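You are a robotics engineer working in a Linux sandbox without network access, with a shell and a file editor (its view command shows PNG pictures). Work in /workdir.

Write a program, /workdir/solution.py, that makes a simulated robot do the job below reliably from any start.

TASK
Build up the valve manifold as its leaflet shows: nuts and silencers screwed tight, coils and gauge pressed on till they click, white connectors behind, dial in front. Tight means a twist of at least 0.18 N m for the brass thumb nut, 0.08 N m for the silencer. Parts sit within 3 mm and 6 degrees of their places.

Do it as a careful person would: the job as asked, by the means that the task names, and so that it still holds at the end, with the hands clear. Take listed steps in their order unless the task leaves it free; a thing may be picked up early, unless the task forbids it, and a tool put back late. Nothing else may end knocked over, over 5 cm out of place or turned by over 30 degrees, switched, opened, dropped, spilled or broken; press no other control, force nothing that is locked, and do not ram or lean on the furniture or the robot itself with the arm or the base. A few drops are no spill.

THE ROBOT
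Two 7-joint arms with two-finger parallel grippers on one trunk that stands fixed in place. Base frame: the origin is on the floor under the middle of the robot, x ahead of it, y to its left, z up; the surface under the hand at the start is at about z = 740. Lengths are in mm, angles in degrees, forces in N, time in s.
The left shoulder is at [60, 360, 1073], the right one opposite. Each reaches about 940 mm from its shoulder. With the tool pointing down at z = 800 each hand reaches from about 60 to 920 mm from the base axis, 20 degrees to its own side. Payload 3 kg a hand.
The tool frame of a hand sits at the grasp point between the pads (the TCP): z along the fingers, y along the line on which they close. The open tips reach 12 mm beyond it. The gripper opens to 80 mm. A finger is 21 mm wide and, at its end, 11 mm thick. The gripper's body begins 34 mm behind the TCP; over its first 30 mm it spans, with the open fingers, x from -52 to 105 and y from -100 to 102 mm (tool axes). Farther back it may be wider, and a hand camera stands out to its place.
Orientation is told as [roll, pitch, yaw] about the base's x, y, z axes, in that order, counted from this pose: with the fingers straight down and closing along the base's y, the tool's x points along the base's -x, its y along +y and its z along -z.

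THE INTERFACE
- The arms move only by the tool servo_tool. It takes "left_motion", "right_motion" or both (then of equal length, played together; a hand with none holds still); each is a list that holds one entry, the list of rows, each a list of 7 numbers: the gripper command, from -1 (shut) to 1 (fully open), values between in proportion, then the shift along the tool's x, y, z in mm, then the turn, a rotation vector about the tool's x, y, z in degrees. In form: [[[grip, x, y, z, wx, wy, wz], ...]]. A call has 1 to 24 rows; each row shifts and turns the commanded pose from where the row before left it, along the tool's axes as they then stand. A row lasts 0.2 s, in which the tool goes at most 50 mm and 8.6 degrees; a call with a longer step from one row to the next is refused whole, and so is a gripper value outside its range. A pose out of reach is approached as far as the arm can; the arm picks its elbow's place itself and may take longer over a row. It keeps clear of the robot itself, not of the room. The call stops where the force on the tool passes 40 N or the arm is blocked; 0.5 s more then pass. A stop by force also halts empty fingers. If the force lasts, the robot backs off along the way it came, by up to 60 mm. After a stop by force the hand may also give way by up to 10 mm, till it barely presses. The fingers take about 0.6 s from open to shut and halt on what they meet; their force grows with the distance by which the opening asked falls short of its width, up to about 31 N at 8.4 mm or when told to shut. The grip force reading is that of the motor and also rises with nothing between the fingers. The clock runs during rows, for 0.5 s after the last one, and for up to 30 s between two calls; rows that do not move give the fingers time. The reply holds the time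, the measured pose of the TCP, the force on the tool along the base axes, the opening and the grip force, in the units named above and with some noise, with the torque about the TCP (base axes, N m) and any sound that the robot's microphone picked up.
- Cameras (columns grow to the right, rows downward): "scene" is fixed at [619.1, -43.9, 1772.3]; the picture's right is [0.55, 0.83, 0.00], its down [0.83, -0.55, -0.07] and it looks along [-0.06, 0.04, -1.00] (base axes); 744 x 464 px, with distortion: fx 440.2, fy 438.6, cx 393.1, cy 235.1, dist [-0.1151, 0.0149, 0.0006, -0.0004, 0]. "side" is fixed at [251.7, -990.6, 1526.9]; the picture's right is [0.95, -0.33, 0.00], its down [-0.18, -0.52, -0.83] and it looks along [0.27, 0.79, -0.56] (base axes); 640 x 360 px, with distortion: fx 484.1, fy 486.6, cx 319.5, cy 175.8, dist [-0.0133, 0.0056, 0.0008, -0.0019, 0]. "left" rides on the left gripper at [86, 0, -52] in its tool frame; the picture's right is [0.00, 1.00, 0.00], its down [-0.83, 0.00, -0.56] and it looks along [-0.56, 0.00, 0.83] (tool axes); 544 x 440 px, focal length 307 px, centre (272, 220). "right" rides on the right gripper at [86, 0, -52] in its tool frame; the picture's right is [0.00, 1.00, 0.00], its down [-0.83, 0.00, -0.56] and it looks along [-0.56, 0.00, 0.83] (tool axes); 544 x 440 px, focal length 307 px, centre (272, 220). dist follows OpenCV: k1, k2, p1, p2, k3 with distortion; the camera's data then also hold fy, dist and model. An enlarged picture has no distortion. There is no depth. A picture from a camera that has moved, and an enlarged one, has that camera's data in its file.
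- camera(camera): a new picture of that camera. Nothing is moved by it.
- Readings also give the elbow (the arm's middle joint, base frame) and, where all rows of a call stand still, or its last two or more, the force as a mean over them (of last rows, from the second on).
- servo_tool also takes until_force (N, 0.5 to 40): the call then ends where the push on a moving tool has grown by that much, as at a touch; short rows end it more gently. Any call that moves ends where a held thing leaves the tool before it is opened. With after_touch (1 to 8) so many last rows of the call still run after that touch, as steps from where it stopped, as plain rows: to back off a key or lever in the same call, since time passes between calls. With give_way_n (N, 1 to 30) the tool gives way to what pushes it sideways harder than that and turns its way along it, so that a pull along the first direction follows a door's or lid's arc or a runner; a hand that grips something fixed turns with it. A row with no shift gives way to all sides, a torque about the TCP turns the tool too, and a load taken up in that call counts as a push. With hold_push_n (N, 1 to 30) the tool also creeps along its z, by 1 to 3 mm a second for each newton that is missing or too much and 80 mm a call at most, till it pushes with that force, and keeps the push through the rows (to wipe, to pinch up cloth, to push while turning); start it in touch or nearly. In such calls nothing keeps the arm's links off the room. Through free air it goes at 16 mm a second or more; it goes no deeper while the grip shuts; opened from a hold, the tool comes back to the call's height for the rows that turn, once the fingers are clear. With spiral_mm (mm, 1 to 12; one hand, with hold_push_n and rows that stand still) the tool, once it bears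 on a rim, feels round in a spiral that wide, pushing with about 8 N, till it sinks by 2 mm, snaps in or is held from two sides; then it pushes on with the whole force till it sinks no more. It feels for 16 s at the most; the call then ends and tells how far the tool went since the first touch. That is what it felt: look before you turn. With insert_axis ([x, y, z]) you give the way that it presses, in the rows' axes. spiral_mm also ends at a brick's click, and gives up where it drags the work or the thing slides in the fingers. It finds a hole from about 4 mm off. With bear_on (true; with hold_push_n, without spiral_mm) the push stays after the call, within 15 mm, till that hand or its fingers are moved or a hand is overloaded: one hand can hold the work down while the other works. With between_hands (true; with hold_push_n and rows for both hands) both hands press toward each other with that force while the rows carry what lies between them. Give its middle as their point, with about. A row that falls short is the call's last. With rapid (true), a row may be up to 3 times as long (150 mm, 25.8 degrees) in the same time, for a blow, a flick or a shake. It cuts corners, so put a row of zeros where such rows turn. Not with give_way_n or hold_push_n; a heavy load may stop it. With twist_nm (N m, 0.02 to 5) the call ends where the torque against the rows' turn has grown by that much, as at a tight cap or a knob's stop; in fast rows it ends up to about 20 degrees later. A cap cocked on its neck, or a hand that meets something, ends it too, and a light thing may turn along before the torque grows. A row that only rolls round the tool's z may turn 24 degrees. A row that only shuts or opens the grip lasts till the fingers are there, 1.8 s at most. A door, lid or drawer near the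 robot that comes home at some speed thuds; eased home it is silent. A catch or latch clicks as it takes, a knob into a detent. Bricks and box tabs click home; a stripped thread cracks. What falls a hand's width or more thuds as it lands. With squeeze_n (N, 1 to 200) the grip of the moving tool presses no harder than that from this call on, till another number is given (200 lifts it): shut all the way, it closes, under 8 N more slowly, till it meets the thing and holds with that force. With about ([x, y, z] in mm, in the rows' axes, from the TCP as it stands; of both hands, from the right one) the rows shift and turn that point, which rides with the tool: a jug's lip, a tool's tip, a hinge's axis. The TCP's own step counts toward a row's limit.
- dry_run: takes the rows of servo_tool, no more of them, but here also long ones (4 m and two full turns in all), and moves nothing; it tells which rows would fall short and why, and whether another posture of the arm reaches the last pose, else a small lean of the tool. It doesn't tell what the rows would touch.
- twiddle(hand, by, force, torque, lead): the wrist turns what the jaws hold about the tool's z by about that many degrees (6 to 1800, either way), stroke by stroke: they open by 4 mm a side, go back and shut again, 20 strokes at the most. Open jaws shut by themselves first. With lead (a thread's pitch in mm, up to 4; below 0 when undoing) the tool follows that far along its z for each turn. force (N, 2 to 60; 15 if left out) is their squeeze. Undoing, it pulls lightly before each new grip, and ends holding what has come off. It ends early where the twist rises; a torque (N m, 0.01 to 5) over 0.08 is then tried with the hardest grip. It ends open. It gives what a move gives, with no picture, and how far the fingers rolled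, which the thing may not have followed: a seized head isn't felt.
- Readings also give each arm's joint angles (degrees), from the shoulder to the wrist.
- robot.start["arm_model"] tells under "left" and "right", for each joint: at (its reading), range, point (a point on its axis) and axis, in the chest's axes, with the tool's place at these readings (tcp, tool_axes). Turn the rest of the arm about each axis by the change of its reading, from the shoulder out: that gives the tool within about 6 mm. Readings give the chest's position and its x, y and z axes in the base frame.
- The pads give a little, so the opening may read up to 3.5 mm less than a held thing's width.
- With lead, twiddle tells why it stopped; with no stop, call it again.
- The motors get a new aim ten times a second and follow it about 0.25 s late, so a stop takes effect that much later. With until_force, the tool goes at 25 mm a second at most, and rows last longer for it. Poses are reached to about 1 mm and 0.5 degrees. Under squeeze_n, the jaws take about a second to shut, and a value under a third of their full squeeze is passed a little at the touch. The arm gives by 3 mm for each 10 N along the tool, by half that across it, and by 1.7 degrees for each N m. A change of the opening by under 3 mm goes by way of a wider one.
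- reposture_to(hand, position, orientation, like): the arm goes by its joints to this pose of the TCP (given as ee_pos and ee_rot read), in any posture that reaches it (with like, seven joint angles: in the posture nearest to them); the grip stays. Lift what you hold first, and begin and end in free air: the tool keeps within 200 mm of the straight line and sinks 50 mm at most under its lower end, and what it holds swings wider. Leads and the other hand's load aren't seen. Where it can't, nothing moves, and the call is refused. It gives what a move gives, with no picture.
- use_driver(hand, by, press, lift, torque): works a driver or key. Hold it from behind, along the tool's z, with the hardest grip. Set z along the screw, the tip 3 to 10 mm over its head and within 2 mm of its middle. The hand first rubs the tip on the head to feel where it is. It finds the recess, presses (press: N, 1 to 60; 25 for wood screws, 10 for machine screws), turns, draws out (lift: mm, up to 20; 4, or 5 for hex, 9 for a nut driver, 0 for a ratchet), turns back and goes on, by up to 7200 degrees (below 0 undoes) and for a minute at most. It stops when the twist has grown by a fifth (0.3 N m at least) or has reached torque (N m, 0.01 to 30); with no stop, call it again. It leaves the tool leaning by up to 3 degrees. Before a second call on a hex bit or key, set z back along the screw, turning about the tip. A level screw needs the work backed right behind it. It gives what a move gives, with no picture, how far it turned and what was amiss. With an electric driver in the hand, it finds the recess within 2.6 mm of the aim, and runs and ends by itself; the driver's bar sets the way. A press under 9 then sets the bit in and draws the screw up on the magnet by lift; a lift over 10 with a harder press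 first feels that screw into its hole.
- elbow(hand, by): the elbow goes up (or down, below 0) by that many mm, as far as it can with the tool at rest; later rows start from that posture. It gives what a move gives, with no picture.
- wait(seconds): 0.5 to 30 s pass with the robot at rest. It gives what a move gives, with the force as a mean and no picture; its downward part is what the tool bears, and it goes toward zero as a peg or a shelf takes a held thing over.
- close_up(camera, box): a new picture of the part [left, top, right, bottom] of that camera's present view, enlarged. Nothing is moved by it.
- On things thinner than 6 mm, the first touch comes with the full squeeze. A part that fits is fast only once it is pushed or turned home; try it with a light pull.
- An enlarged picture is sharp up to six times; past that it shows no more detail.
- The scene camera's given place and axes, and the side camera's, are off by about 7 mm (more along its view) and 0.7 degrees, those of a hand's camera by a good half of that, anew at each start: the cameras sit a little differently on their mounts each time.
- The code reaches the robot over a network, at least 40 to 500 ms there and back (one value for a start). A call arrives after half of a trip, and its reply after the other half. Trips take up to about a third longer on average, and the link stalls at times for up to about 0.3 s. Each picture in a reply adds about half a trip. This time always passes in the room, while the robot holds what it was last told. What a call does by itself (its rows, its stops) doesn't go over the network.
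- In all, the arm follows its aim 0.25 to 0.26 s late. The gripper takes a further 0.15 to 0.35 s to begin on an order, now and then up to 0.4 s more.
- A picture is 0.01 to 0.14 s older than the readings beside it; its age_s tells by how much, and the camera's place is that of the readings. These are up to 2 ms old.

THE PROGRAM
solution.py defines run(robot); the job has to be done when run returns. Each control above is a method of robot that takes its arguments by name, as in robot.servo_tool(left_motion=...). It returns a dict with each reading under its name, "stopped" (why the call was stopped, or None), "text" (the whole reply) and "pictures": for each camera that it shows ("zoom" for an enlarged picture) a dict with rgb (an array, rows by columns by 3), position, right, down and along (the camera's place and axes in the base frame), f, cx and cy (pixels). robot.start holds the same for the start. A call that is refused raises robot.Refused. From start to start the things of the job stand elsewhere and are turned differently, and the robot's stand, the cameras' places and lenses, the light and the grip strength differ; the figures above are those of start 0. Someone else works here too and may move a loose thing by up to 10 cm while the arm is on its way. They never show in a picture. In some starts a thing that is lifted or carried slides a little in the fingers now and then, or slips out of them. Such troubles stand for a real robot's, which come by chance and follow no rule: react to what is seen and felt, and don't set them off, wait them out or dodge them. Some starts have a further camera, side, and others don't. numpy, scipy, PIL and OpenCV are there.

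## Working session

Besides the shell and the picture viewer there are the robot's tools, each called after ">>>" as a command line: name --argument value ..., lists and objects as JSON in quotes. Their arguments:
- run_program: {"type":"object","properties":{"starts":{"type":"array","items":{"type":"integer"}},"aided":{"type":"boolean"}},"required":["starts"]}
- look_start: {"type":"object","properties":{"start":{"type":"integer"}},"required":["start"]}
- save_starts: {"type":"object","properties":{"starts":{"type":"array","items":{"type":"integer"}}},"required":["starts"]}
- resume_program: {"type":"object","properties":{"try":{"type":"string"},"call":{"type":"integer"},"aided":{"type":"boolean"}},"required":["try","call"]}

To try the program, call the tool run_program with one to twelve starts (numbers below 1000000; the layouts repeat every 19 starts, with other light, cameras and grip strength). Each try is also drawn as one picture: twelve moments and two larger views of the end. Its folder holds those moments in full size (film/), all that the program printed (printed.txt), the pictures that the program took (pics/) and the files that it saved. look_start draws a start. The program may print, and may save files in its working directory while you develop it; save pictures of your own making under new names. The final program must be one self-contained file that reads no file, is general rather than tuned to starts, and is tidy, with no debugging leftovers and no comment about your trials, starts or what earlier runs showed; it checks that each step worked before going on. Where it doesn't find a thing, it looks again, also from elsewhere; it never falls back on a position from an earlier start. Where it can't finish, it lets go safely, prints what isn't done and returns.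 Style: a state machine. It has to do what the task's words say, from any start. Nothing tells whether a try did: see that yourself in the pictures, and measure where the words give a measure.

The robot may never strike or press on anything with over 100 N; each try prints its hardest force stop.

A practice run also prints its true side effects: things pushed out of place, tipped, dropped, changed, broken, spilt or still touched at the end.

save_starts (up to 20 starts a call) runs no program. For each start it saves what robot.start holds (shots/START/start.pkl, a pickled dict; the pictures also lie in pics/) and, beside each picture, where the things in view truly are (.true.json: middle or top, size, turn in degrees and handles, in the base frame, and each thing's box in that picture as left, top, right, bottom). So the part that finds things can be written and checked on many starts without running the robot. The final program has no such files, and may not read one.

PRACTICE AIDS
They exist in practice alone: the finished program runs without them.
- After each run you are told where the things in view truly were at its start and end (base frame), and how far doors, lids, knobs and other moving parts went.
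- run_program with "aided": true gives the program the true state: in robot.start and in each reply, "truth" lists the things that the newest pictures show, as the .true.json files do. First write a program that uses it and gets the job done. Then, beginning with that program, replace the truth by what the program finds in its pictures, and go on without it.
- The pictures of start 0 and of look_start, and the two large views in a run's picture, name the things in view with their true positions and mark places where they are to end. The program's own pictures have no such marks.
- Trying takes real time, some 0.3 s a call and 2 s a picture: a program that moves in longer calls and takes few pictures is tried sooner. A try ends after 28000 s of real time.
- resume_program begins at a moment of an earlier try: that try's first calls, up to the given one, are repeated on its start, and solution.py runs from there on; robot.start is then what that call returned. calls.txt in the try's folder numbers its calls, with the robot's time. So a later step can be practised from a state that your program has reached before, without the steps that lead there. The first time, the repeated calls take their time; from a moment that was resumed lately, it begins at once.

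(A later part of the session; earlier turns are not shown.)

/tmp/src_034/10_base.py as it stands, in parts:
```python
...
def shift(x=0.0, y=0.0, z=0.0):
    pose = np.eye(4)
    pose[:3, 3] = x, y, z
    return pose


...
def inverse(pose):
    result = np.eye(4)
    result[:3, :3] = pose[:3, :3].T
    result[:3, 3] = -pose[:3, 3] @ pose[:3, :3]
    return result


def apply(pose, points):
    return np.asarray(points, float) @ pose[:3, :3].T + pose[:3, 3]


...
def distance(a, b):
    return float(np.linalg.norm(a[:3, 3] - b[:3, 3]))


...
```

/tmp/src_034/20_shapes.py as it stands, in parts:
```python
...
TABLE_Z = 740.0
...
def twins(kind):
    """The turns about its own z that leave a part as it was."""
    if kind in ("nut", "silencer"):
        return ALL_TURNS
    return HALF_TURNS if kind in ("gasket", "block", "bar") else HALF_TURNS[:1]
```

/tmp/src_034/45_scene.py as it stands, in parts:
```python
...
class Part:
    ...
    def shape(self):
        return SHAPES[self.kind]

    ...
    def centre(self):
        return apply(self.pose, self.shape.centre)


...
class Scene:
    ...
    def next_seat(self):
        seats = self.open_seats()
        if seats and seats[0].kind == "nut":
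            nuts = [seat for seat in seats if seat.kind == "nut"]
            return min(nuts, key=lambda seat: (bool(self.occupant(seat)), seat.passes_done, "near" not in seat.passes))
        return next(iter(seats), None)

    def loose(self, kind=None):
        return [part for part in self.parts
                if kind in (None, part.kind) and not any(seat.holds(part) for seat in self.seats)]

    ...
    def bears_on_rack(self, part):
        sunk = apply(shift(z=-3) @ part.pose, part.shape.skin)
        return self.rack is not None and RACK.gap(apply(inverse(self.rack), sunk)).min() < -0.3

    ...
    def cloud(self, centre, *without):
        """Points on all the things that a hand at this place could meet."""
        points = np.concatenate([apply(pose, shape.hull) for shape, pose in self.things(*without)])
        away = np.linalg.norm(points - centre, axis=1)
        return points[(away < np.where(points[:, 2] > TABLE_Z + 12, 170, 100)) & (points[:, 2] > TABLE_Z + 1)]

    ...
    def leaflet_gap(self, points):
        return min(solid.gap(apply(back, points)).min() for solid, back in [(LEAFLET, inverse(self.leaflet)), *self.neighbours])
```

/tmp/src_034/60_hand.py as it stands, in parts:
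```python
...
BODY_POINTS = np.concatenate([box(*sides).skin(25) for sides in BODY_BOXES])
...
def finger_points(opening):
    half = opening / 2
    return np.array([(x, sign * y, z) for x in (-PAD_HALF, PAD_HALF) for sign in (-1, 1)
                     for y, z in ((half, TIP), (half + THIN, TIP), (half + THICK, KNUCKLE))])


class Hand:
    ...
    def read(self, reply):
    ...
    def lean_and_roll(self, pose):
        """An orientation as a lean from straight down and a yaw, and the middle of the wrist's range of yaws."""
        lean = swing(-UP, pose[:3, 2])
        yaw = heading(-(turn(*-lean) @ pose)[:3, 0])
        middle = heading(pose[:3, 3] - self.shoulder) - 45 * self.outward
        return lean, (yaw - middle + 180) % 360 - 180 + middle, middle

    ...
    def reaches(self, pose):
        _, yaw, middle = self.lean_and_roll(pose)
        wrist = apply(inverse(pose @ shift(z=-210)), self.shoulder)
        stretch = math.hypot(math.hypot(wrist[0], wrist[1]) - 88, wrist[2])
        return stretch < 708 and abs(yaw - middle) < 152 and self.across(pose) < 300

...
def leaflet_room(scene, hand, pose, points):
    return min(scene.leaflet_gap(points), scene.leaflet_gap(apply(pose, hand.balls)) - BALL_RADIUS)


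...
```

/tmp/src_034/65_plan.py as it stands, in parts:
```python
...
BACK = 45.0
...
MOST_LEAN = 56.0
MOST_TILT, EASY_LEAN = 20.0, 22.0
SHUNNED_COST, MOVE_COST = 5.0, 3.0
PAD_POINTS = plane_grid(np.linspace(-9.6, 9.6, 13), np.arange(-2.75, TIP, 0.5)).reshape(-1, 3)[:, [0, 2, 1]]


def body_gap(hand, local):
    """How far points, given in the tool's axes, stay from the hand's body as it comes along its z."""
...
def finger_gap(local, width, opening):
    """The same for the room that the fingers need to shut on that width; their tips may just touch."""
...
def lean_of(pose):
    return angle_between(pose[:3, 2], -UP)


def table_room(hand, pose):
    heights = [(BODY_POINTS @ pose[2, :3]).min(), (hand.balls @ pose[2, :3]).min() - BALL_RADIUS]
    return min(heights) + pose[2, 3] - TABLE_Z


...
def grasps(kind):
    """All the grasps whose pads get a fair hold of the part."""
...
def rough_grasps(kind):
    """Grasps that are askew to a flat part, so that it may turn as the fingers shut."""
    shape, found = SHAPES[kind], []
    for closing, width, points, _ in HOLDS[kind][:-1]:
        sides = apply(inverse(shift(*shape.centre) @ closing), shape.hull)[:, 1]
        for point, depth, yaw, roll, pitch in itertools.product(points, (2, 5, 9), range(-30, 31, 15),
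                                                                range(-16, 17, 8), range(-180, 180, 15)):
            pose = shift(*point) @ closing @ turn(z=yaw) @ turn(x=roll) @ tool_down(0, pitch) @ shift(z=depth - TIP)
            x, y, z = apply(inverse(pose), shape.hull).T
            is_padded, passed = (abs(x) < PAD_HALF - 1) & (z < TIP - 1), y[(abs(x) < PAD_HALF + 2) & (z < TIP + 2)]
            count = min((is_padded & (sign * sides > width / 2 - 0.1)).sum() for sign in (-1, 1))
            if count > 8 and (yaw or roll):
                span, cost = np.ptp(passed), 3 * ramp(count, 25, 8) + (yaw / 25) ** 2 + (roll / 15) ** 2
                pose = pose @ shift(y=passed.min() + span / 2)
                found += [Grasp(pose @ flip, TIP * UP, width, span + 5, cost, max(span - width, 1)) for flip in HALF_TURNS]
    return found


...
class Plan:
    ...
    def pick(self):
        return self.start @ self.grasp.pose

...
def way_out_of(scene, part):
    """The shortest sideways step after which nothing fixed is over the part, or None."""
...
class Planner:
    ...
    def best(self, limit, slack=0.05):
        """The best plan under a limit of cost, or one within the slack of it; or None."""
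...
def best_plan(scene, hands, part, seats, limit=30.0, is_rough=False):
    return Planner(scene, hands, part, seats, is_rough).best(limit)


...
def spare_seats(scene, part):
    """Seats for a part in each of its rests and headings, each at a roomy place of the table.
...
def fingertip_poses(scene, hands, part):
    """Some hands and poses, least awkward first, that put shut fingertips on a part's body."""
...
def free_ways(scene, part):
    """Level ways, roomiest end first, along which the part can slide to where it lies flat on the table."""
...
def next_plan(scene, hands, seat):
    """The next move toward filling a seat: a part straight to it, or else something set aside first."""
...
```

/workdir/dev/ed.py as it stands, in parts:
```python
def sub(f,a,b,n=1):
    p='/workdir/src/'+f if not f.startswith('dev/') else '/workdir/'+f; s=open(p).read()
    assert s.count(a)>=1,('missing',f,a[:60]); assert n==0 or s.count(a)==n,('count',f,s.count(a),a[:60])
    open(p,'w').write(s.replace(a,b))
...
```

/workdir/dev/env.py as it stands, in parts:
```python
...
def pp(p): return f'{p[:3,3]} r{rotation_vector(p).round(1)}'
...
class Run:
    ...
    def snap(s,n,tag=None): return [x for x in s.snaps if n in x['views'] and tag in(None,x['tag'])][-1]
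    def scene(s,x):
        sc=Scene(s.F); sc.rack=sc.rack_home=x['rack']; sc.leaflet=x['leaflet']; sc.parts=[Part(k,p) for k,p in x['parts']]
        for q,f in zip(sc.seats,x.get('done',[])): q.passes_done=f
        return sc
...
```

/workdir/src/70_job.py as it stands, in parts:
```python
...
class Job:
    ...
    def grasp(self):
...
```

```bash
cd /workdir; cat runs/035_start109/printed.txt; grep -v '^ *$' runs/035_start109/log.txt | awk '$1>=380 && $1<=1000' | tr -s ' ' | cut -c1-200 | grep -v "roll\|joints\|silencer\|choose$\|approach$" | head -90
```

```text
346 carry: the part slipped out of the fingers
532 grasp: the fingers missed the gasket
790 grasp: the fingers missed the gasket
not done: the gasket at [ -0. -54.   0.] on the manifold
not done: the blue valve at [-0. 54.  2.] on the manifold
not done: the yellow valve at [-0. 18.  2.] on the manifold
not done: the block at [  0. -18.   2.] on the manifold
not done: the red valve at [ -0. -54.   2.] on the manifold
not done: the bar at [-16.   0.  26.] on the manifold
not done: the nut at [-16.  86.  34.] on the manifold
not done: the nut at [-16. -86.  34.] on the manifold
not done: the coil at [14. 54. 26.] on the manifold
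not done: the coil at [14. 18. 26.] on the manifold
not done: the coil at [ 14. -54.  26.] on the manifold
not done: the gauge at [  8. 127.   0.] on the manifold
not done: the silencer at [  12. -124.    0.] on the manifold
not done: the silencer at [  12. -170.    0.] on the manifold
 406.2 SUBJ bar [-66.96 207.18 -29.65] r[ 0.2 -2.7 7.6] d [ 0.38 0.58 -0.24] 179.9 a 0.51 v [37, 38]
 406.2 2 bar right cost 3.0 w 18 28 G [-0. 16. 13.] r[-127.3 -127.3 -0. ] lean 3 0 ASIDE [ -38. -246. -32.34] r[ -0. -0. -134.9] out cpu 2.8
 406.2 grasp
 421.7 stop right stopped in row 7 (right hand): the force on the tool changed by as muc [ 0.5 0.5 -0.3]
 421.7 feel 3 True miss [-0.67 -0.23 0.43] F [ 0.5 0.5 -0.3] w 27.9
 424.6 grip 0 {'squeeze_n': 5} -> 17.9 5.2 [ 1. -0.4 0.5]
 425.9 grip 0 {'squeeze_n': 200} -> 17.1 43.0 [0.6 0.3 0.8]
 425.9 carry
 442.8 let_go
 451.3 stop right stopped in row 11 (right hand): the force on the tool changed by as mu [-0.3 -0.5 -0.5]
 451.3 feel 3 True miss [ 0.04 -0.71 7.63] F [-0.3 -0.5 -0.5] w 16.9
 458.4 search
 479.1 also nut [ -10.87 -217.09 -31.54] r[ 4.2 -6.5 151.3] d [-0.13 0.32 0.02] 92.5 a 0.6 v [39, 40, 41]
 479.1 found bar [ 620.6 -292. 744. ] tilt 0 yaw 45
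 479.1 stock 17 rack [170.09 -47.01 -12.4 ] r[-0. -0.1 -0.1] leaflet [234. 0. -32.] r[ 0. 18. -0.] cpu 11 v [39, 40, 41]
 479.1 2 gasket left cost 1.3 w 56 66 G [-0. -0. 12.] r[-127.3 -127.3 -0. ] lean 1 0 out cpu 0.9
 511.1 SUBJ gasket [-53.83 203.69 -32.27] r[ -0. 0. 178.1] d [ 0.16 -0. -0.31] 1.0 a 0.75 v [42, 43]
 511.1 2 gasket left cost 1.3 w 56 66 G [-0. -0. 12.] r[-127.3 127.3 0. ] lean 0 0 out cpu 2.0
 511.1 grasp
 524.9 feel 3 False miss [-0.46 0.54 0.92] F [ 0.1 -0.4 1.5] w 66.1
 530.7 grip 0 {'squeeze_n': 5} -> 0.2 0.0 [-1. -0.4 0.9]
 532.0 grip 0 {'squeeze_n': 200} -> 0.2 0.0 [ 0. -0.5 -0.5]
 532.0 TROUBLE grasp the fingers missed the gasket
 532.0 recover
 532.0 let_go
 539.1 search
 553.8 also gasket GONE [-53.83 203.69 -32.27] r[ -0. 0. 178.1] d [0. 0. 0.] 0.0 a 0.01 v [44, 45, 46]
 553.8 found gasket [610.7 228.1 741. ] tilt 0 yaw 8
 553.8 stock 17 rack [170.09 -47.01 -12.4 ] r[-0. -0.1 -0.1] leaflet [234. 0. -32.] r[ 0. 18. -0.] cpu 8 v [44, 45, 46]
 553.8 2 gasket left cost 2.6 w 56 66 G [-0. 5. 12.] r[-127.3 127.3 0. ] lean 0 0 out cpu 3.9
 577.8 SUBJ gasket [-49.5 275.33 -32.29] r[-0. -0. 7.8] d [ 0.18 -0.18 0.01] 0.0 a 0.75 v [47, 48]
 577.8 2 gasket left cost 2.5 w 56 66 G [-0. 5. 12.] r[-127.3 127.3 0. ] lean 0 0 out cpu 2.7
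 577.8 grasp
 591.4 feel 3 False miss [-0.85 -0.74 0.65] F [0.1 0.4 0.7] w 66.0
 594.6 grip 0 {'squeeze_n': 5} -> 56.1 4.7 [-1. 0.3 0. ]
 596.0 grip 0 {'squeeze_n': 200} -> 55.2 40.3 [ 0.6 0.3 -0.3]
 596.0 carry
 607.5 line_up
 610.6 held d [-0.1 -0.06 0.5 ] r [-0.1 -0.1 -0. ] a 0.69 v 49
 610.6 insert
 617.1 stop left stopped in row 8 (left hand): the force on the tool changed by as much [ 0. -0.2 -1.6]
 617.1 feel 4 True miss [-0.3 0.09 3.43] F [ 0. -0.2 -1.6] w 55.2
 617.1 at [ 0.35 -0.1 1.94] r[-0.1 -0.2 -0.1] 
 617.1 release
 620.0 check
 632.1 SUBJ gasket [ -0.4 -17.85 0.06] r[ 0. -0. -179.8] d [-0.4 0.15 0.06] 0.2 a 0.79 v [50, 51]
 632.1 3 gauge right cost 1.6 w 40 50 G [-1.69 0. 36.61] r[ 0. 165. 0.] lean 15 15 ASIDE [ 12. -170. 0.] r[0. 0. 0.] out cpu 45.3
 675.5 SUBJ gauge [169.96 12.87 -11.06] r[-0.4 0.2 0.1] d [-0.71 0.12 1.25] 1.0 a 0.58 v [52, 53]
 675.5 3 gauge right cost 1.6 w 40 50 G [-1.69 0. 36.61] r[ 0. 165. 0.] lean 15 15 ASIDE [ 12. -170. 0.] r[0. 0. 0.] out cpu 2.2
 675.5 grasp
 688.1 feel 3 False miss [-0.62 -1.06 0.28] F [-0.3 0.2 0.3] w 49.7
 691.8 stop right stopped in row 3 (right hand): the held thing left the tool; the comma [ 0. -0.1 -0.6]
 691.8 grip 0 {'squeeze_n': 5} -> 38.9 11.5 [ 0. -0.1 -0.6]
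 693.1 grip 0 {'squeeze_n': 200} -> 38.1 40.9 [ 0.6 -0.2 -0.1]
 693.1 carry
 704.0 line_up
 707.5 held d [-0.12 0.07 -0.25] r [ 0. 0.1 -0.1] a 0.69 v 54
 707.5 insert
 714.8 stop right stopped in row 13 (right hand): the force on the tool changed by as mu [ 0.6 -1.2 0. ]
 714.8 feel 4 True miss [-0.28 -0.23 2.5 ] F [ 0.6 -1.2 0. ] w 38.0
 714.8 at [-0.26 -0.27 1. ] r[-0.1 -0. -0.2] 
 714.8 release
 717.3 check
 729.0 also nut [ -10.86 -217.8 -31.7 ] r[ 0.6 4.7 -116.2] d [-0.02 -0.47 -0.14] 92.3 a 0.48 v [55, 56]
 729.0 SUBJ gauge [ 12.29 -168.95 0.09] r[-0. 0. 0.] d [0.29 1.05 0.09] 0.0 a 0.53 v [55, 56]
 729.0 3 gasket left cost 10.4 w 20 33.65414652420645 G [19.21 0.43 7.74] r[ 33.8 148.5 -31.2] lean 31 31 ASIDE [-46.06 226.27 -25.94] r[16. -2.8 44.8] out cpu 20.3
 765.0 SUBJ gasket [189.12 108.16 -20.75] r[16.6 -4.9 31.3] d [ 0.6 -1.04 0.05] 1.3 a 0.67 v [57, 58]
 765.0 3 gasket left cost 6.6 w 20 35.40912484418304 G [17.29 0.1 10.13] r[ 36.5 147.3 -20.8] lean 32 22 ASIDE [-46. 226. -32.34] r[ 0. -0. 45.1] out cpu 6.2
 765.0 grasp
 782.3 text ['the left forearm leant on something, up to 5 N']
 782.3 feel 3 False miss [0.26 0.54 0.27] F [0.6 0.8 0.2] w 35.4
 789.2 text ['the left forearm leant on something, up to 13 N']
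 789.2 grip 0 {'squeeze_n': 5} -> 0.0 3.5 [0.8 0.1 4.5]
 790.5 text ['the left forearm leant on something, up to 5 N']
 790.5 grip 0 {'squeeze_n': 200} -> 0.0 32.7 [ 0.4 -0.3 0.2]
 790.5 TROUBLE grasp the fingers missed the gasket
 790.5 recover
 790.5 let_go
 797.6 search
 811.5 also gasket [181.87 107.4 -21.73] r[ -7.3 49.7 -157.6] d [-7.09 -1.02 -1.11] 162.5 a 0.65 v [59, 60, 61]
 811.5 also nut [ 84.43 157.71 -32.3 ] r[ 0. 0. -47.6] d [0.2 0.13 0.04] 91.8 a 0.71 v [59, 60, 61]
 811.5 stock 17 rack [170.09 -47.01 -12.4 ] r[-0. -0.1 -0.1] leaflet [234. 0. -32.] r[ 0. 18. -0.] cpu 4 v [59, 60, 61]
 811.5 search
 856.5 also gasket [181.87 107.26 -21.81] r[36.3 4.7 14.8] d [-0. -0.15 -0.1 ] 179.7 a 0.65 v [62, 63, 64]
 856.5 also nut [ 84.62 157.82 -32.32] r[ -0. 0. 138.] d [ 0.19 0.12 -0.02] 174.4 a 0.73 v [62, 63, 64]
 856.5 stock 17 rack [170.09 -47.01 -12.4 ] r[-0. -0.1 -0.1] leaflet [234. 0. -32.] r[ 0. 18. -0.] cpu 3 v [62, 63, 64]
 856.5 survey
 920.5 also nut [ 84.3 157.63 -32.36] r[ -0. -0. -132.1] d [-0.32 -0.19 -0.04] 89.8 a 0.68 v [65, 66, 67, 68, 69, 70, 71, 72]
 920.5 also nut [ -10.35 -217.49 -31.43] r[ 3.6 -2.9 60.9] d [0.22 0.21 0.26] 177.3 a 0.63 v [65, 66, 67, 68, 69, 70, 71, 72]
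 920.5 also bar [ -39. -244.99 -32.33] r[ -0. 0. -134.7] d [ 0.13 -0.44 -0.02] 179.9 a 0.58 v [65, 66, 67, 68, 69, 70, 71, 72]
```

```bash
cd /workdir; cat dev/v.py; cat dev/ed.py; cat > /tmp/c.py <<'E'
exec(open('/workdir/dev/env.py').read())
R=Run('035_start109')
for s in R.snaps:
    if s['tag']=='stock': print(s['t'],s['views'],[pp(inverse(R.F)@p) for k,p in s['parts'] if k=='gasket' and p[0,3]>R.F[0,3]+100])
E
OMP_NUM_THREADS=1 python /tmp/c.py
```

```text
exec(open('/workdir/dev/env.py').read())
# usage: v.py run span x y z(rel) views...
R=Run(sys.argv[1]); span=float(sys.argv[2]); P=apply(R.F,[float(a) for a in sys.argv[3:6]])
ns=[int(a) for a in sys.argv[6:]]
size=int(os.environ.get('S',400))
ims=[]
for n in ns:
    v=R.view(n); items=[]
    if os.environ.get('D'):
        items=R.scene(R.snap(n)).things()[1:]
    ims.append(shot(v,items,P,span,size,str(n)))
sheet(ims,min(len(ims),int(os.environ.get('C',3))))
def sub(f,a,b,n=1):
    p='/workdir/src/'+f if not f.startswith('dev/') else '/workdir/'+f; s=open(p).read()
    assert s.count(a)>=1,('missing',f,a[:60]); assert n==0 or s.count(a)==n,('count',f,s.count(a),a[:60])
    open(p,'w').write(s.replace(a,b))
def between(f,a,b,new):
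    p='/workdir/src/'+f; s=open(p).read(); i=s.index(a); j=s.index(b,i) if b else len(s)
    open(p,'w').write(s[:i]+new+s[j:])
104.6 [11, 12, 13, 14, 15, 16, 17, 18] ['[189.32 109.06 -21.64] r[15.5 -5.5 31.5]']
150.1 [19, 20, 21] ['[189.32 109.06 -21.64] r[15.5 -5.5 31.5]']
373.9 [34, 35, 36] ['[189.32 109.06 -21.64] r[15.5 -5.5 31.5]']
479.1 [39, 40, 41] ['[189.32 109.06 -21.64] r[15.5 -5.5 31.5]']
553.8 [44, 45, 46] ['[188.52 109.18 -20.81] r[15.3 -4.6 31.1]']
811.5 [59, 60, 61] ['[181.87 107.4  -21.73] r[  -7.3   49.7 -157.6]']
856.5 [62, 63, 64] ['[181.87 107.26 -21.81] r[36.3  4.7 14.8]']
920.5 [65, 66, 67, 68, 69, 70, 71, 72] ['[181.77 107.31 -22.75] r[33.8  4.5 14.4]']
963.4 [73, 74, 75] ['[181.84 107.26 -21.89] r[  -7.2   52.3 -156.7]']
1026.9 [76, 77, 78, 79, 80, 81, 82, 83] ['[182.1  107.52 -22.89] r[34.   4.3 14.7]']
1073.6 [84, 85, 86] ['[182.   107.39 -22.04] r[36.2  4.8 14.7]']
1138.8 [87, 88, 89, 90, 91, 92, 93, 94] ['[182.22 107.58 -22.86] r[34.   4.4 14.5]']
1182.0 [95, 96, 97] ['[181.86 107.32 -21.87] r[36.8  5.  14.9]']
1243.7 [98, 99, 100, 101, 102, 103, 104, 105] ['[181.73 107.48 -22.56] r[34.3  4.6 14.6]']
1287.1 [106, 107, 108] ['[182.   107.42 -22.09] r[34.1  5.  14.7]']
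1353.1 [109, 110, 111, 112, 113, 114, 115, 116] ['[181.95 107.39 -22.93] r[34.2  4.6 14.4]']
1396.9 [117, 118, 119] ['[181.51 107.29 -21.7 ] r[37.   5.1 14.7]']
1460.7 [120, 121, 122, 123, 124, 125, 126, 127] ['[182.09 107.33 -22.85] r[35.   4.6 14.4]']
1506.1 [128, 129, 130] ['[182.04 107.19 -22.15] r[37.1  4.9 14.7]']
1571.8 [131, 132, 133, 134, 135, 136, 137, 138] ['[181.96 107.31 -22.78] r[33.9  4.6 14.4]']
1613.6 [139, 140, 141] ['[181.79 107.4  -21.81] r[37.1  5.1 14.7]']
1675.8 [142, 143, 144, 145, 146, 147, 148, 149] ['[182.18 107.52 -22.61] r[33.8  4.3 14.7]']
1718.9 [150, 151, 152] ['[181.91 107.39 -21.87] r[  -7.1   49.5 -157.6]']
1787.1 [153, 154, 155, 156, 157, 158, 159, 160] ['[182.2  107.6  -23.03] r[34.2  4.4 14.4]']
1829.8 [161, 162, 163] ['[181.81 107.23 -21.83] r[  -7.1   52.5 -156.7]']
1893.8 [164, 165, 166, 167, 168, 169, 170, 171] ['[182.12 107.5  -22.99] r[34.4  4.6 14.5]']
1937.1 [172, 173, 174] ['[181.85 107.39 -21.9 ] r[  -7.5   49.5 -158. ]']
```

```bash
cd /workdir; OMP_NUM_THREADS=1 D=1 S=500 python dev/v.py 035_start109 170 180 105 -22 57 58 59 60 61 63; for r in runs/03[0-5]_start*; do s=${r##*start}; if [ $((s%19)) = 14 ]; then echo $r; head -5 $r/printed.txt; grep " gasket" $r/log.txt | grep "cost\|SLIDE" | tr -s ' ' | cut -c1-170; fi; done; grep -l "leant" runs/03*/log.txt
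```

```text
runs/030_start52
724 grasp: the fingers missed the gasket
951 line_up: the yellow valve slipped
1326 line_up: the red valve can't be lined up
1496 grasp: the fingers met something on their way down
the manifold is built up
 151.1 0 gasket left cost 2.1 w 20 30 G [-0. 0. 12.] r[180. 0. 0.] lean 0 0 out cpu 4.4
 181.3 0 gasket left cost 2.1 w 20 30 G [-0. 0. 12.] r[180. 0. 0.] lean 0 0 out cpu 2.3
 234.6 1 gasket left cost 1.9 w 56 66 G [-0. 2.5 12. ] r[-127.3 127.3 0. ] lean 0 0 out cpu 1.6
 244.6 1 gasket left cost 2.0 w 56 66 G [-0. 5. 12.] r[-127.3 127.3 0. ] lean 0 0 out cpu 2.1
 383.6 2 gasket left cost 1.3 w 56 66 G [-0. -0. 12.] r[-127.3 127.3 0. ] lean 0 0 out cpu 1.8
 410.2 2 gasket left cost 1.3 w 56 66 G [-0. -0. 12.] r[-127.3 127.3 0. ] lean 0 0 out cpu 1.5
 562.5 3 gasket left cost 8.0 w 20 33.65414652420645 G [19.21 0.43 7.74] r[ 33.8 148.5 -31.2] lean 31 31 ASIDE [-46.05 230.27 -25.23] r[15.9 -3.5 44.6] out cpu 56.4
 607.2 3 gasket left cost 8.8 w 20 33.65414652420645 G [19.21 0.43 7.74] r[ 33.8 148.5 -31.2] lean 31 31 ASIDE [-46.07 230.28 -25.1 ] r[17.1 -2.8 44.6] out cpu 10.6
 680.8 3 gasket right cost 2.1 w 20 30 G [-0. 0. 12.] r[180. 0. 0.] lean 0 0 out cpu 2.2
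 705.9 3 gasket right cost 2.2 w 20 30 G [-0. 0. 12.] r[180. 0. 0.] lean 0 0 out cpu 2.0
 753.0 3 gasket left cost 3.3 w 20 30 G [ 6. 0. 12.] r[ 0. 180. 0.] lean 0 0 out cpu 2.7
 771.0 3 gasket left cost 3.3 w 20 30 G [ 6. 0. 12.] r[ 0. 180. 0.] lean 0 0 out cpu 3.5
runs/035_start109
346 carry: the part slipped out of the fingers
532 grasp: the fingers missed the gasket
790 grasp: the fingers missed the gasket
not done: the gasket at [ -0. -54.   0.] on the manifold
not done: the blue valve at [-0. 54.  2.] on the manifold
 150.1 0 gasket left cost 2.1 w 20 30 G [-0. 0. 12.] r[180. 0. 0.] lean 0 0 out cpu 3.2
 182.1 0 gasket left cost 2.1 w 20 30 G [ 6. 0. 12.] r[ 0. 180. 0.] lean 1 0 out cpu 3.0
 235.1 1 gasket left cost 2.1 w 56 66 G [-0. 5. 12.] r[-127.3 127.3 0. ] lean 0 0 out cpu 1.0
 245.2 1 gasket left cost 1.9 w 56 66 G [-0. 5. 12.] r[-127.3 127.3 0. ] lean 0 0 out cpu 2.5
 479.1 2 gasket left cost 1.3 w 56 66 G [-0. -0. 12.] r[-127.3 -127.3 -0. ] lean 1 0 out cpu 0.9
 511.1 2 gasket left cost 1.3 w 56 66 G [-0. -0. 12.] r[-127.3 127.3 0. ] lean 0 0 out cpu 2.0
 553.8 2 gasket left cost 2.6 w 56 66 G [-0. 5. 12.] r[-127.3 127.3 0. ] lean 0 0 out cpu 3.9
 577.8 2 gasket left cost 2.5 w 56 66 G [-0. 5. 12.] r[-127.3 127.3 0. ] lean 0 0 out cpu 2.7
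 729.0 3 gasket left cost 10.4 w 20 33.65414652420645 G [19.21 0.43 7.74] r[ 33.8 148.5 -31.2] lean 31 31 ASIDE [-46.06 226.27 -25.94] r[16. -2.8 44.8] out cpu 20.3
 765.0 3 gasket left cost 6.6 w 20 35.40912484418304 G [17.29 0.1 10.13] r[ 36.5 147.3 -20.8] lean 32 22 ASIDE [-46. 226. -32.34] r[ 0. -0. 45.1] out cpu 6.2
runs/035_start109/log.txt
```

View /tmp/a.png

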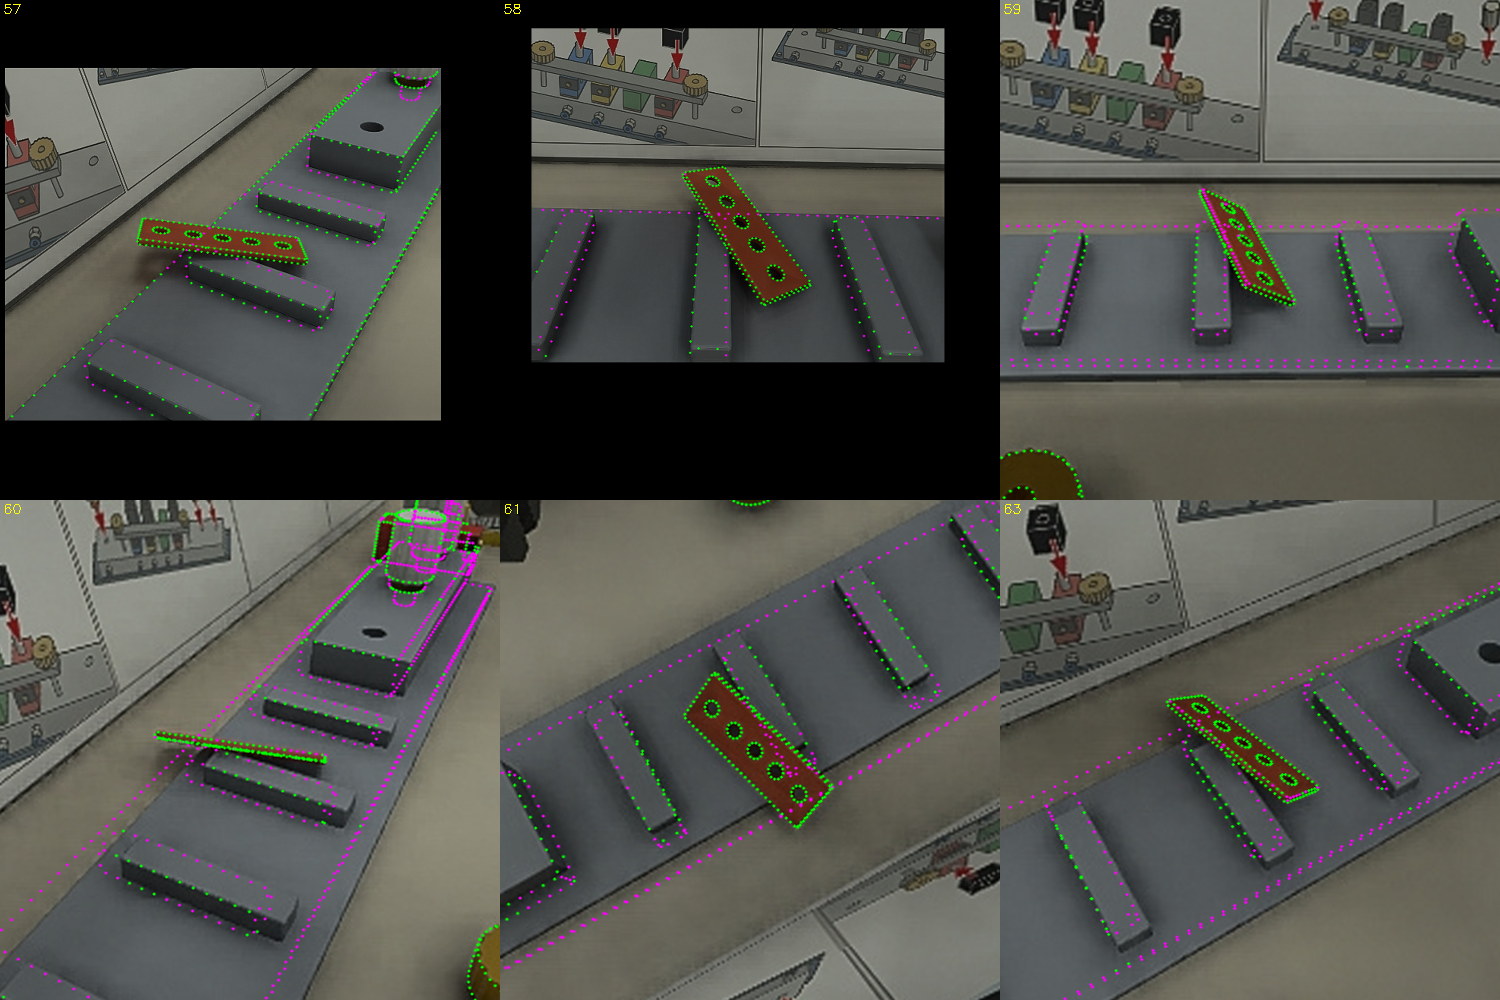

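```bash
cd /workdir; cat > /tmp/c.py <<'E'
exec(open('/workdir/dev/env.py').read())
R=Run('035_start109')
print(pp(R.F),[h.shoulder for h in R.hands])
s=R.snap(58,'reviewed'); sc=R.scene(s); part=[p for p in sc.loose('gasket')][0]
plan=best_plan(sc,R.hands[1:],part,spare_seats(sc,part),30,True)
print('pick',pp(inverse(R.F)@plan.pick),plan.pick[:3,:3], plan.cost, 'wrist',apply(inverse(R.F)@plan.pick,[(0,0,-110),(0,0,-210),(0,0,-300)]))
h=plan.hand; print(h.lean_and_roll(plan.pick), leaflet_room(sc,h,plan.pick,apply(plan.pick,BODY_POINTS)))
for n in (72,83,86):
    s=R.snap(n,'stock'); sc=R.scene(s); sc.rack_home=R.snaps[1]['rack']; part=[p for p in sc.loose('gasket')][0]
    print(n,'rack',pp(inverse(R.F)@sc.rack),'home d',distance(sc.rack,sc.rack_home),'bears',sc.bears_on_rack(part),'wayout',way_out_of(sc,part))
    print([(p.kind,apply(inverse(R.F),p.centre).round()) for p in sc.parts if p.centre[0]>R.F[0,3]+60])
    for lee in (0,1.5,4.5):
        sc.leeway=lee; t=time.time(); sp=spare_seats(sc,part)
        a=best_plan(sc,R.hands,part,sp,30); b=best_plan(sc,R.hands,part,sp,30,True)
        print(' lee',lee,a and a.cost,b and b.cost,'tips',len(fingertip_poses(sc,R.hands,part)),'ways',len(free_ways(sc,part)),round(time.time()-t))
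E
OMP_NUM_THREADS=1 python /tmp/c.py; grep -n "joints" runs/035_start109/log.txt | sed -n 6,9p; cat runs/030_start52/log.txt | awk '$1>=560 && $1<=760' | tr -s ' ' | cut -c1-170 | grep -v "silencer\|joints"
```

```text
[660.02 -47.5  772.34] r[ 0.   0.  -0.1] [array([  60., -360., 1073.]), array([  60.,  360., 1073.])]
pick [203.76 113.91  -8.34] r[  1.2 149.1  12.4] [[-0.86 -0.03  0.51]
 [ 0.06  0.99  0.15]
 [-0.5   0.16 -0.85]] 6.5781807452356755 wrist [[148.11  97.46  85.11]
 [ 97.52  82.5  170.07]
 [ 51.99  69.04 246.52]]
(array([  8.99, -30.54,   0.  ]), -0.9888744697958032, -65.07864430510972) 33.05171817258508
127: 553.8     joints [[-7, -22, 1, 153, 1, 49, -6], [-34, 64, 63, 84, -39, 78, -118]]
147: 632.1     joints [[-7, -22, 1, 153, 1, 49, -6], [11, 47, 34, 85, -29, 57, 52]]
170: 729.0     joints [[17, 41, -7, 80, 9, 81, 8], [-31, -24, 26, 152, 13, 50, -16]]
190: 811.5     joints [[10, -22, -16, 152, -8, 50, 0], [-4, 66, 43, 58, -45, 47, -174]]
 562.5 also nut [ -11.4 -217.23 -31.64] r[ 1.3 5.9 -120.2] d [-0.36 0.63 0.19] 87.0 a 0.57 v [45, 46]
 562.5 SUBJ gauge [ 12.12 -169.87 0.09] r[ 0. -0. 0.5] d [0.12 0.13 0.09] 0.5 a 0.49 v [45, 46]
 562.5 choose
 562.5 3 gasket left cost 8.0 w 20 33.65414652420645 G [19.21 0.43 7.74] r[ 33.8 148.5 -31.2] lean 31 31 ASIDE [-46.05 230.27 -25.23] r[15.9 -3.5 44.6] out cpu 56.4
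 562.5 approach
 607.2 SUBJ gasket [189.2 108.44 -20.48] r[16.5 -4.7 31.4] d [-0.85 -0.53 0.79] 1.4 a 0.65 v [47, 48]
 607.2 3 gasket left cost 8.8 w 20 33.65414652420645 G [19.21 0.43 7.74] r[ 33.8 148.5 -31.2] lean 31 31 ASIDE [-46.07 230.28 -25.1 ] r[17.1 -2.8 44.6] out cpu 10.6
 607.2 grasp
 628.2 feel 3 False miss [-0.61 0.27 -0.25] F [0.7 0.5 0.5] w 33.7
 634.5 grip 0 {'squeeze_n': 5} -> 2.2 4.4 [ 0.2 0.1 -1. ]
 635.9 grip 0 {'squeeze_n': 200} -> 1.9 34.0 [-0.1 -0.2 -0.5]
 635.9 carry
 648.9 let_go
 658.1 stop left stopped in row 14 (left hand): the force on the tool changed by as muc [-1. 0. 0.8]
 658.1 feel 3 True miss [-2.01 0.97 3.25] F [-1. 0. 0.8] w 1.9
 667.5 search
 680.8 also nut [ 84.61 158.43 -31.85] r[ 0. 0. -100.3] d [0.57 0.69 0.04] 179.7 a 0.72 v [49, 50, 51]
 680.8 found gasket [597.5 203.2 741. ] tilt 0 yaw 23
 680.8 stock 17 rack [170.67 -47.17 -11.91] r[-0. -0.1 -0.1] leaflet [236. 0. -32.] r[-0. 18. 0.] cpu 4 v [49, 50, 51]
 680.8 choose
 680.8 3 gasket right cost 2.1 w 20 30 G [-0. 0. 12.] r[180. 0. 0.] lean 0 0 out cpu 2.2
 680.8 approach
 705.9 SUBJ gasket [-62.1 251.88 -31.76] r[ -0. -0. -157.3] d [0.41 0.65 0.07] 179.5 a 0.63 v [52, 53]
 705.9 3 gasket right cost 2.2 w 20 30 G [-0. 0. 12.] r[180. 0. 0.] lean 0 0 out cpu 2.0
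 705.9 grasp
 719.1 feel 3 False miss [ 0.01 -1.19 0.8 ] F [-0.9 -0.8 0.2] w 29.9
 722.3 grip 0 {'squeeze_n': 5} -> 0.1 0.1 [0.5 0.4 0.4]
 723.7 grip 0 {'squeeze_n': 200} -> 0.1 0.0 [-0.1 1.2 0.4]
 723.7 TROUBLE grasp the fingers missed the gasket
 723.7 recover
 723.7 let_go
 730.8 search
 753.0 also gasket GONE [-62.1 251.88 -31.76] r[ -0. -0. -157.3] d [0. 0. 0.] 0.0 a 0.03 v [54, 55, 56]
 753.0 found gasket [636.5 236.2 741. ] tilt 0 yaw 24
 753.0 stock 17 rack [170.67 -47.17 -11.91] r[-0. -0.1 -0.1] leaflet [236. 0. -32.] r[-0. 18. 0.] cpu 4 v [54, 55, 56]
 753.0 choose
 753.0 3 gasket left cost 3.3 w 20 30 G [ 6. 0. 12.] r[ 0. 180. 0.] lean 0 0 out cpu 2.7
 753.0 approachTraceback (most recent call last):
  File "/tmp/c.py", line 10, in <module>
    print(n,'rack',pp(inverse(R.F)@sc.rack),'home d',distance(sc.rack,sc.rack_home),'bears',sc.bears_on_rack(part),'wayout',way_out_of(sc,part))
                                                     ~~~~~~~~^^^^^^^^^^^^^^^^^^^^^^
  File "/workdir/src/10_base.py", line 94, in distance
    return float(np.linalg.norm(a[:3, 3] - b[:3, 3]))
                                           ~^^^^^^^
TypeError: 'NoneType' object is not subscriptable
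```

```bash
cd /workdir; sed -i "s/sc.rack_home=R.snaps\[1\]\['rack'\]/sc.rack_home=R.snap(58)['rack']/" /tmp/c.py; OMP_NUM_THREADS=1 python /tmp/c.py | tail -16; ls runs/035_start109/film; grep -n "leant" -B3 -A1 runs/035_start109/calls.txt | head
```

```text
(array([  8.99, -30.54,   0.  ]), -0.9888744697958032, -65.07864430510972) 33.05171817258508
72 rack [167.21 -47.71 -12.45] r[ 0.  -0.2  0.9] home d 2.9657765276938663 bears True wayout [0. 0. 0.]
[('blue valve', array([ 164., -272.,  -11.])), ('yellow valve', array([ 153., -212.,  -11.])), ('red valve', array([ 180., -145.,  -11.])), ('gasket', array([182., 107., -22.])), ('nut', array([ 84., 158., -25.])), ('coil', array([  93., -235.,  -20.])), ('coil', array([  85., -105.,  -20.])), ('coil', array([  65., -189.,  -20.])), ('silencer', array([167., -47.,   1.])), ('silencer', array([168., -99.,   1.]))]
 lee 0 None None tips 0 ways 7 13
 lee 1.5 None None tips 0 ways 7 11
 lee 4.5 None None tips 0 ways 7 12
83 rack [167.17 -47.5  -12.44] r[ 0.  -0.3  0.9] home d 2.958087004000436 bears True wayout [0. 0. 0.]
[('blue valve', array([ 163., -272.,  -11.])), ('yellow valve', array([ 153., -212.,  -11.])), ('red valve', array([ 179., -145.,  -11.])), ('gasket', array([182., 107., -22.])), ('nut', array([ 84., 158., -25.])), ('coil', array([  93., -235.,  -20.])), ('coil', array([  85., -105.,  -20.])), ('coil', array([  65., -189.,  -20.])), ('silencer', array([167., -47.,   1.])), ('silencer', array([168., -99.,   1.]))]
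 lee 0 None None tips 0 ways 7 10
 lee 1.5 None None tips 0 ways 7 10
 lee 4.5 None None tips 0 ways 7 11
86 rack [167.17 -47.5  -12.44] r[ 0.  -0.3  0.9] home d 2.958087004000436 bears True wayout [0. 0. 0.]
[('blue valve', array([ 163., -272.,  -11.])), ('yellow valve', array([ 153., -212.,  -11.])), ('red valve', array([ 179., -145.,  -11.])), ('gasket', array([182., 107., -21.])), ('nut', array([ 85., 158., -25.])), ('coil', array([  93., -235.,  -20.])), ('coil', array([  85., -105.,  -20.])), ('coil', array([  65., -189.,  -20.])), ('silencer', array([167., -47.,   1.])), ('silencer', array([168., -99.,   1.]))]
 lee 0 None None tips 0 ways 7 11
 lee 1.5 None None tips 0 ways 7 11
 lee 4.5 None None tips 0 ways 7 13
00_0s.png
01_41s.png
02_97s.png
03_193s.png
04_274s.png
05_391s.png
06_617s.png
07_891s.png
08_1119s.png
09_1323s.png
10_1709s.png
11_1950s.png
```

```bash
cd /workdir; cp -r src /tmp/src_035; cat > /tmp/e.py <<'E'
exec(open('/workdir/dev/ed.py').read())
sub('65_plan.py','''    """Grasps that are askew to a flat part, so that it may turn as the fingers shut."""''',
'''    """Grasps that are askew to a flat part, so that it may turn as the fingers shut, though not sweep far."""''')
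sub('65_plan.py','''        for point, depth, yaw, roll, pitch in itertools.product(points, (2, 5, 9), range(-30, 31, 15),
                                                                range(-16, 17, 8), range(-180, 180, 15)):
            pose =''','''        for point, depth, yaw, roll, pitch in itertools.product(points, (2, 5, 9), range(-30, 31, 15),
                                                                ROUGH_ROLLS, range(-180, 180, 15)):
            if np.linalg.norm(shape.corners - point, axis=1).max() * math.radians(abs(yaw)) > MOST_SWEEP:
                continue
            pose =''')
sub('65_plan.py','''SHUNNED_COST, MOVE_COST = 5.0, 3.0
''','''SHUNNED_COST, MOVE_COST = 5.0, 3.0
ROUGH_ROLLS, MOST_SWEEP = (0, -8, 8, -16, 16, -28, 28, -40, 40), 30.0
''')
E
python /tmp/e.py; cat > /tmp/c.py <<'E'
exec(open('/workdir/dev/env.py').read())
t=time.time(); print(len(rough_grasps('gasket')),len(rough_grasps('bar')),time.time()-t)
R=Run('035_start109')
def show(p,F):
    if p is None: return None
    if isinstance(p,Slide): return 'SLIDE',p.part.kind,p.way
    return p.part.kind,p.hand.side,round(p.cost,1),p.grasp.width,round(p.grasp.opening),pp(p.grasp.pose),'pick',pp(inverse(F)@p.pick),'lean',round(lean_of(p.pick)),pp(inverse(F)@p.seat.pose)
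for n,tag in ((58,'reviewed'),(61,'stock'),(72,'stock'),(86,'stock')):
    s=R.snap(n,tag); sc=R.scene(s); sc.rack_home=R.snap(58)['rack']
    t=time.time(); print(n,show(next_plan(sc,R.hands,sc.next_seat()),R.F),round(time.time()-t))
E
cat > /tmp/d.py <<'E'
exec(open('/workdir/dev/env.py').read())
def show(p,F):
    if p is None: return None
    if isinstance(p,Slide): return 'SLIDE',p.part.kind,p.way
    return p.part.kind,p.hand.side,round(p.cost,1),p.grasp.width,round(p.grasp.opening),pp(p.grasp.pose),'pick',pp(inverse(F)@p.pick),'lean',round(lean_of(p.pick)),pp(inverse(F)@p.seat.pose)
R=Run('035_start101')
for n,tag in ((73,'stock'),(77,'reviewed'),(80,'stock')):
    s=R.snap(n,tag); sc=R.scene(s)
    for lee in (0,1.5):
        sc.leeway=lee; t=time.time(); p=next_plan(sc,R.hands,sc.next_seat()); print(n,lee,show(p,R.F),round(time.time()-t))
        if p: break
E
(OMP_NUM_THREADS=1 python /tmp/c.py > /tmp/c.out 2>&1 &  OMP_NUM_THREADS=1 python /tmp/d.py > /tmp/d.out 2>&1; wait); cat /tmp/c.out /tmp/d.out
```

```text
35712 17472 17.338494777679443
58 ('gasket', 'left', np.float64(10.4), 20, 34, '[19.21  0.43  7.74] r[ 33.8 148.5 -31.2]', 'pick', '[205.23 115.84 -10.24] r[ -1.6 149.4   1.9]', 'lean', 31, '[-46.07 226.29 -25.47] r[17.3 -2.9 44.7]') 23
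61 None 54
72 None 54
86 None 48
73 0 ('gasket', 'left', np.float64(16.2), 56, 60, '[ 0.   14.39 11.6 ] r[ 114.9 -114.9   22.9]', 'pick', '[ 73.98 -11.86 -11.61] r[  58.4 -162.4   15.8]', 'lean', 12, '[ 73.87 201.78 -26.35] r[ 11.8  19.6 178.4]') 17
77 0 ('gasket', 'left', np.float64(9.4), 56, 64, '[ 1.29  4.83 10.66] r[ 102.  -132.9   13.4]', 'pick', '[ 68.14 -19.15 -14.66] r[  39.5 -175.4    6.9]', 'lean', 4, '[ 74.06 225.76 -26.3 ] r[-14.7   2.5  44.6]') 40
80 0 ('SLIDE', 'bar', array([14.49,  3.88,  0.  ])) 97
```

```bash
cd /workdir; cat > /tmp/c.py <<'E'
exec(open('/workdir/dev/env.py').read())
R=Run('035_start109')
s=R.snap(86,'stock'); sc=R.scene(s); sc.rack_home=R.snap(58)['rack']; part=sc.loose('gasket')[0]
near=sc.cloud(part.centre,part)
def why(hand,pose,g):
    back, fingers, room = pose @ shift(z=-BACK), apply(pose, finger_points(g.opening)), table_room(hand, pose)
    if lean_of(pose)>MOST_LEAN: return 'lean',0
    if room<2 or fingers[:,2].min()<TABLE_Z-.6: return 'table',0
    if not hand.reaches(pose): return 'reach',0
    local=apply(inverse(pose),near); body=apply(pose,BODY_POINTS)
    if body_gap(hand,local)<1: return 'body',0
    aloof = min(leaflet_room(sc, hand, pose, body) - 3, sc.leaflet_gap(fingers) + 2.5, leaflet_room(sc, hand, back, apply(back, BODY_POINTS)) - 3)
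    if aloof<2: return 'leaflet',0
    if not hand.reaches(back): return 'reachback',0
    t=finger_gap(local,g.width,g.opening)
    return ('tight' if t<.3 else 'ok'),t
C=collections.Counter(); best=[]
for g in rough_grasps('gasket')+grasps('gasket'):
    for tw in twins('gasket'):
        pose=part.pose@tw@g.pose
        if lean_of(pose)>MOST_LEAN: continue
        for h in R.hands:
            w,t=why(h,pose,g); C[h.side,w]+=1
            if w in('tight','ok'): best.append((t,h.side,g.cost,g.width,g.opening,pp(inverse(R.F)@pose),lean_of(pose),pp(g.pose)))
print(C); best.sort(key=lambda b:-b[0])
for b in best[:15]: print(b)
E
OMP_NUM_THREADS=1 python /tmp/c.py
```

```text
Counter({('right', 'table'): 16927, ('left', 'table'): 16927, ('right', 'reach'): 1950, ('left', 'reach'): 1862, ('left', 'leaflet'): 43, ('left', 'tight'): 28, ('left', 'body'): 28, ('right', 'body'): 9, ('right', 'tight'): 2})
(np.float64(0.19776563810088144), 'left', np.float64(7.395032679738563), 20, np.float64(31.752270676413914), '[197.   110.61 -14.14] r[-166.4   18.7  -65.7]', 42.8541346486647, '[15.33  4.03  6.85] r[126.5 -15.1  62.2]')
(np.float64(-0.9512555172614725), 'left', np.float64(7.571503267973856), 20, np.float64(33.85631600407775), '[192.4  110.43 -14.05] r[-166.4   18.7  -65.7]', 42.8541346486647, '[10.84  4.91  6.31] r[126.5 -15.1  62.2]')
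(np.float64(-2.52928951300936), 'left', np.float64(7.571503267973856), 20, np.float64(35.960361331741574), '[186.81 109.9  -13.97] r[-166.4   18.7  -65.7]', 42.8541346486647, '[5.31 5.73 5.8 ] r[126.5 -15.1  62.2]')
(np.float64(-3.9468024510271107), 'left', np.float64(9.934640522875817), 20, np.float64(21.606464081752637), '[161.31 101.54 -15.19] r[-171.5  -24.3  -46.7]', 30.19941942102696, '[21.5  -3.9   5.64] r[  13.9 -142.1  -51.7]')
(np.float64(-4.348412035885303), 'left', np.float64(6.512679738562092), 20, np.float64(36.53020694131719), '[184.66 108.55 -15.06] r[-172.1   18.3  -43.1]', 27.992483034884465, '[2.88 4.49 5.37] r[134.5 -21.6  45.5]')
(np.float64(-4.452600669455448), 'left', np.float64(9.758169934640522), 20, np.float64(21.606464081752637), '[167.1  103.11 -15.19] r[-171.5  -24.3  -46.7]', 30.19941942102696, '[15.5  -3.9   5.64] r[  13.9 -142.1  -51.7]')
(np.float64(-4.91071955119844), 'left', np.float64(7.571503267973856), 20, np.float64(35.96036133174157), '[181.03 108.35 -13.97] r[-166.4   18.7  -65.7]', 42.8541346486647, '[-0.68  5.75  5.79] r[126.5 -15.1  62.2]')
(np.float64(-4.946469230358844), 'right', np.float64(9.758169934640522), 20, np.float64(21.606464081752637), '[156.48 100.23 -15.19] r[-171.5  -24.3  -46.7]', 30.19941942102696, '[26.5  -3.9   5.64] r[  13.9 -142.1  -51.7]')
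(np.float64(-4.946469230358844), 'left', np.float64(9.758169934640522), 20, np.float64(21.606464081752637), '[156.48 100.23 -15.19] r[-171.5  -24.3  -46.7]', 30.19941942102696, '[26.5  -3.9   5.64] r[  13.9 -142.1  -51.7]')
(np.float64(-5.041264145266268), 'left', np.float64(9.934640522875817), 20, np.float64(21.60646408175264), '[190.26 109.41 -15.19] r[-21.  148.3   0.7]', 30.199419421026974, '[8.5  3.9  5.64] r[-13.9 142.1 -51.7]')
(np.float64(-5.041264145266268), 'left', np.float64(9.934640522875817), 20, np.float64(21.60646408175264), '[190.26 109.41 -15.19] r[-171.5  -24.3  -46.7]', 30.199419421026974, '[8.5  3.9  5.64] r[136.   13.3  36.4]')
(np.float64(-6.078123282813824), 'left', np.float64(4.726797385620915), 20, np.float64(28.441850815199558), '[162.28 101.6  -14.71] r[-169.5   -0.7  -31.4]', 22.301892440242742, '[20.54 -4.03  6.15] r[  -9.6 -148.7  -41.9]')
(np.float64(-6.078123282813824), 'left', np.float64(4.726797385620915), 20, np.float64(28.441850815199558), '[162.28 101.6  -14.71] r[ -0.7 158.7  10.8]', 22.301892440242742, '[20.54 -4.03  6.15] r[-145.1    9.3   33.8]')
(np.float64(-6.16330833901543), 'right', np.float64(7.747973856209151), 20, np.float64(32.278282008329874), '[158.23 103.93 -13.83] r[-166.4   18.7  -65.7]', 42.854134648664676, '[23.84 -7.21  4.89] r[ -14.5 -121.4  -47.2]')
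(np.float64(-6.16330833901543), 'left', np.float64(7.747973856209151), 20, np.float64(32.278282008329874), '[158.23 103.93 -13.83] r[-166.4   18.7  -65.7]', 42.854134648664676, '[23.84 -7.21  4.89] r[ -14.5 -121.4  -47.2]')
```

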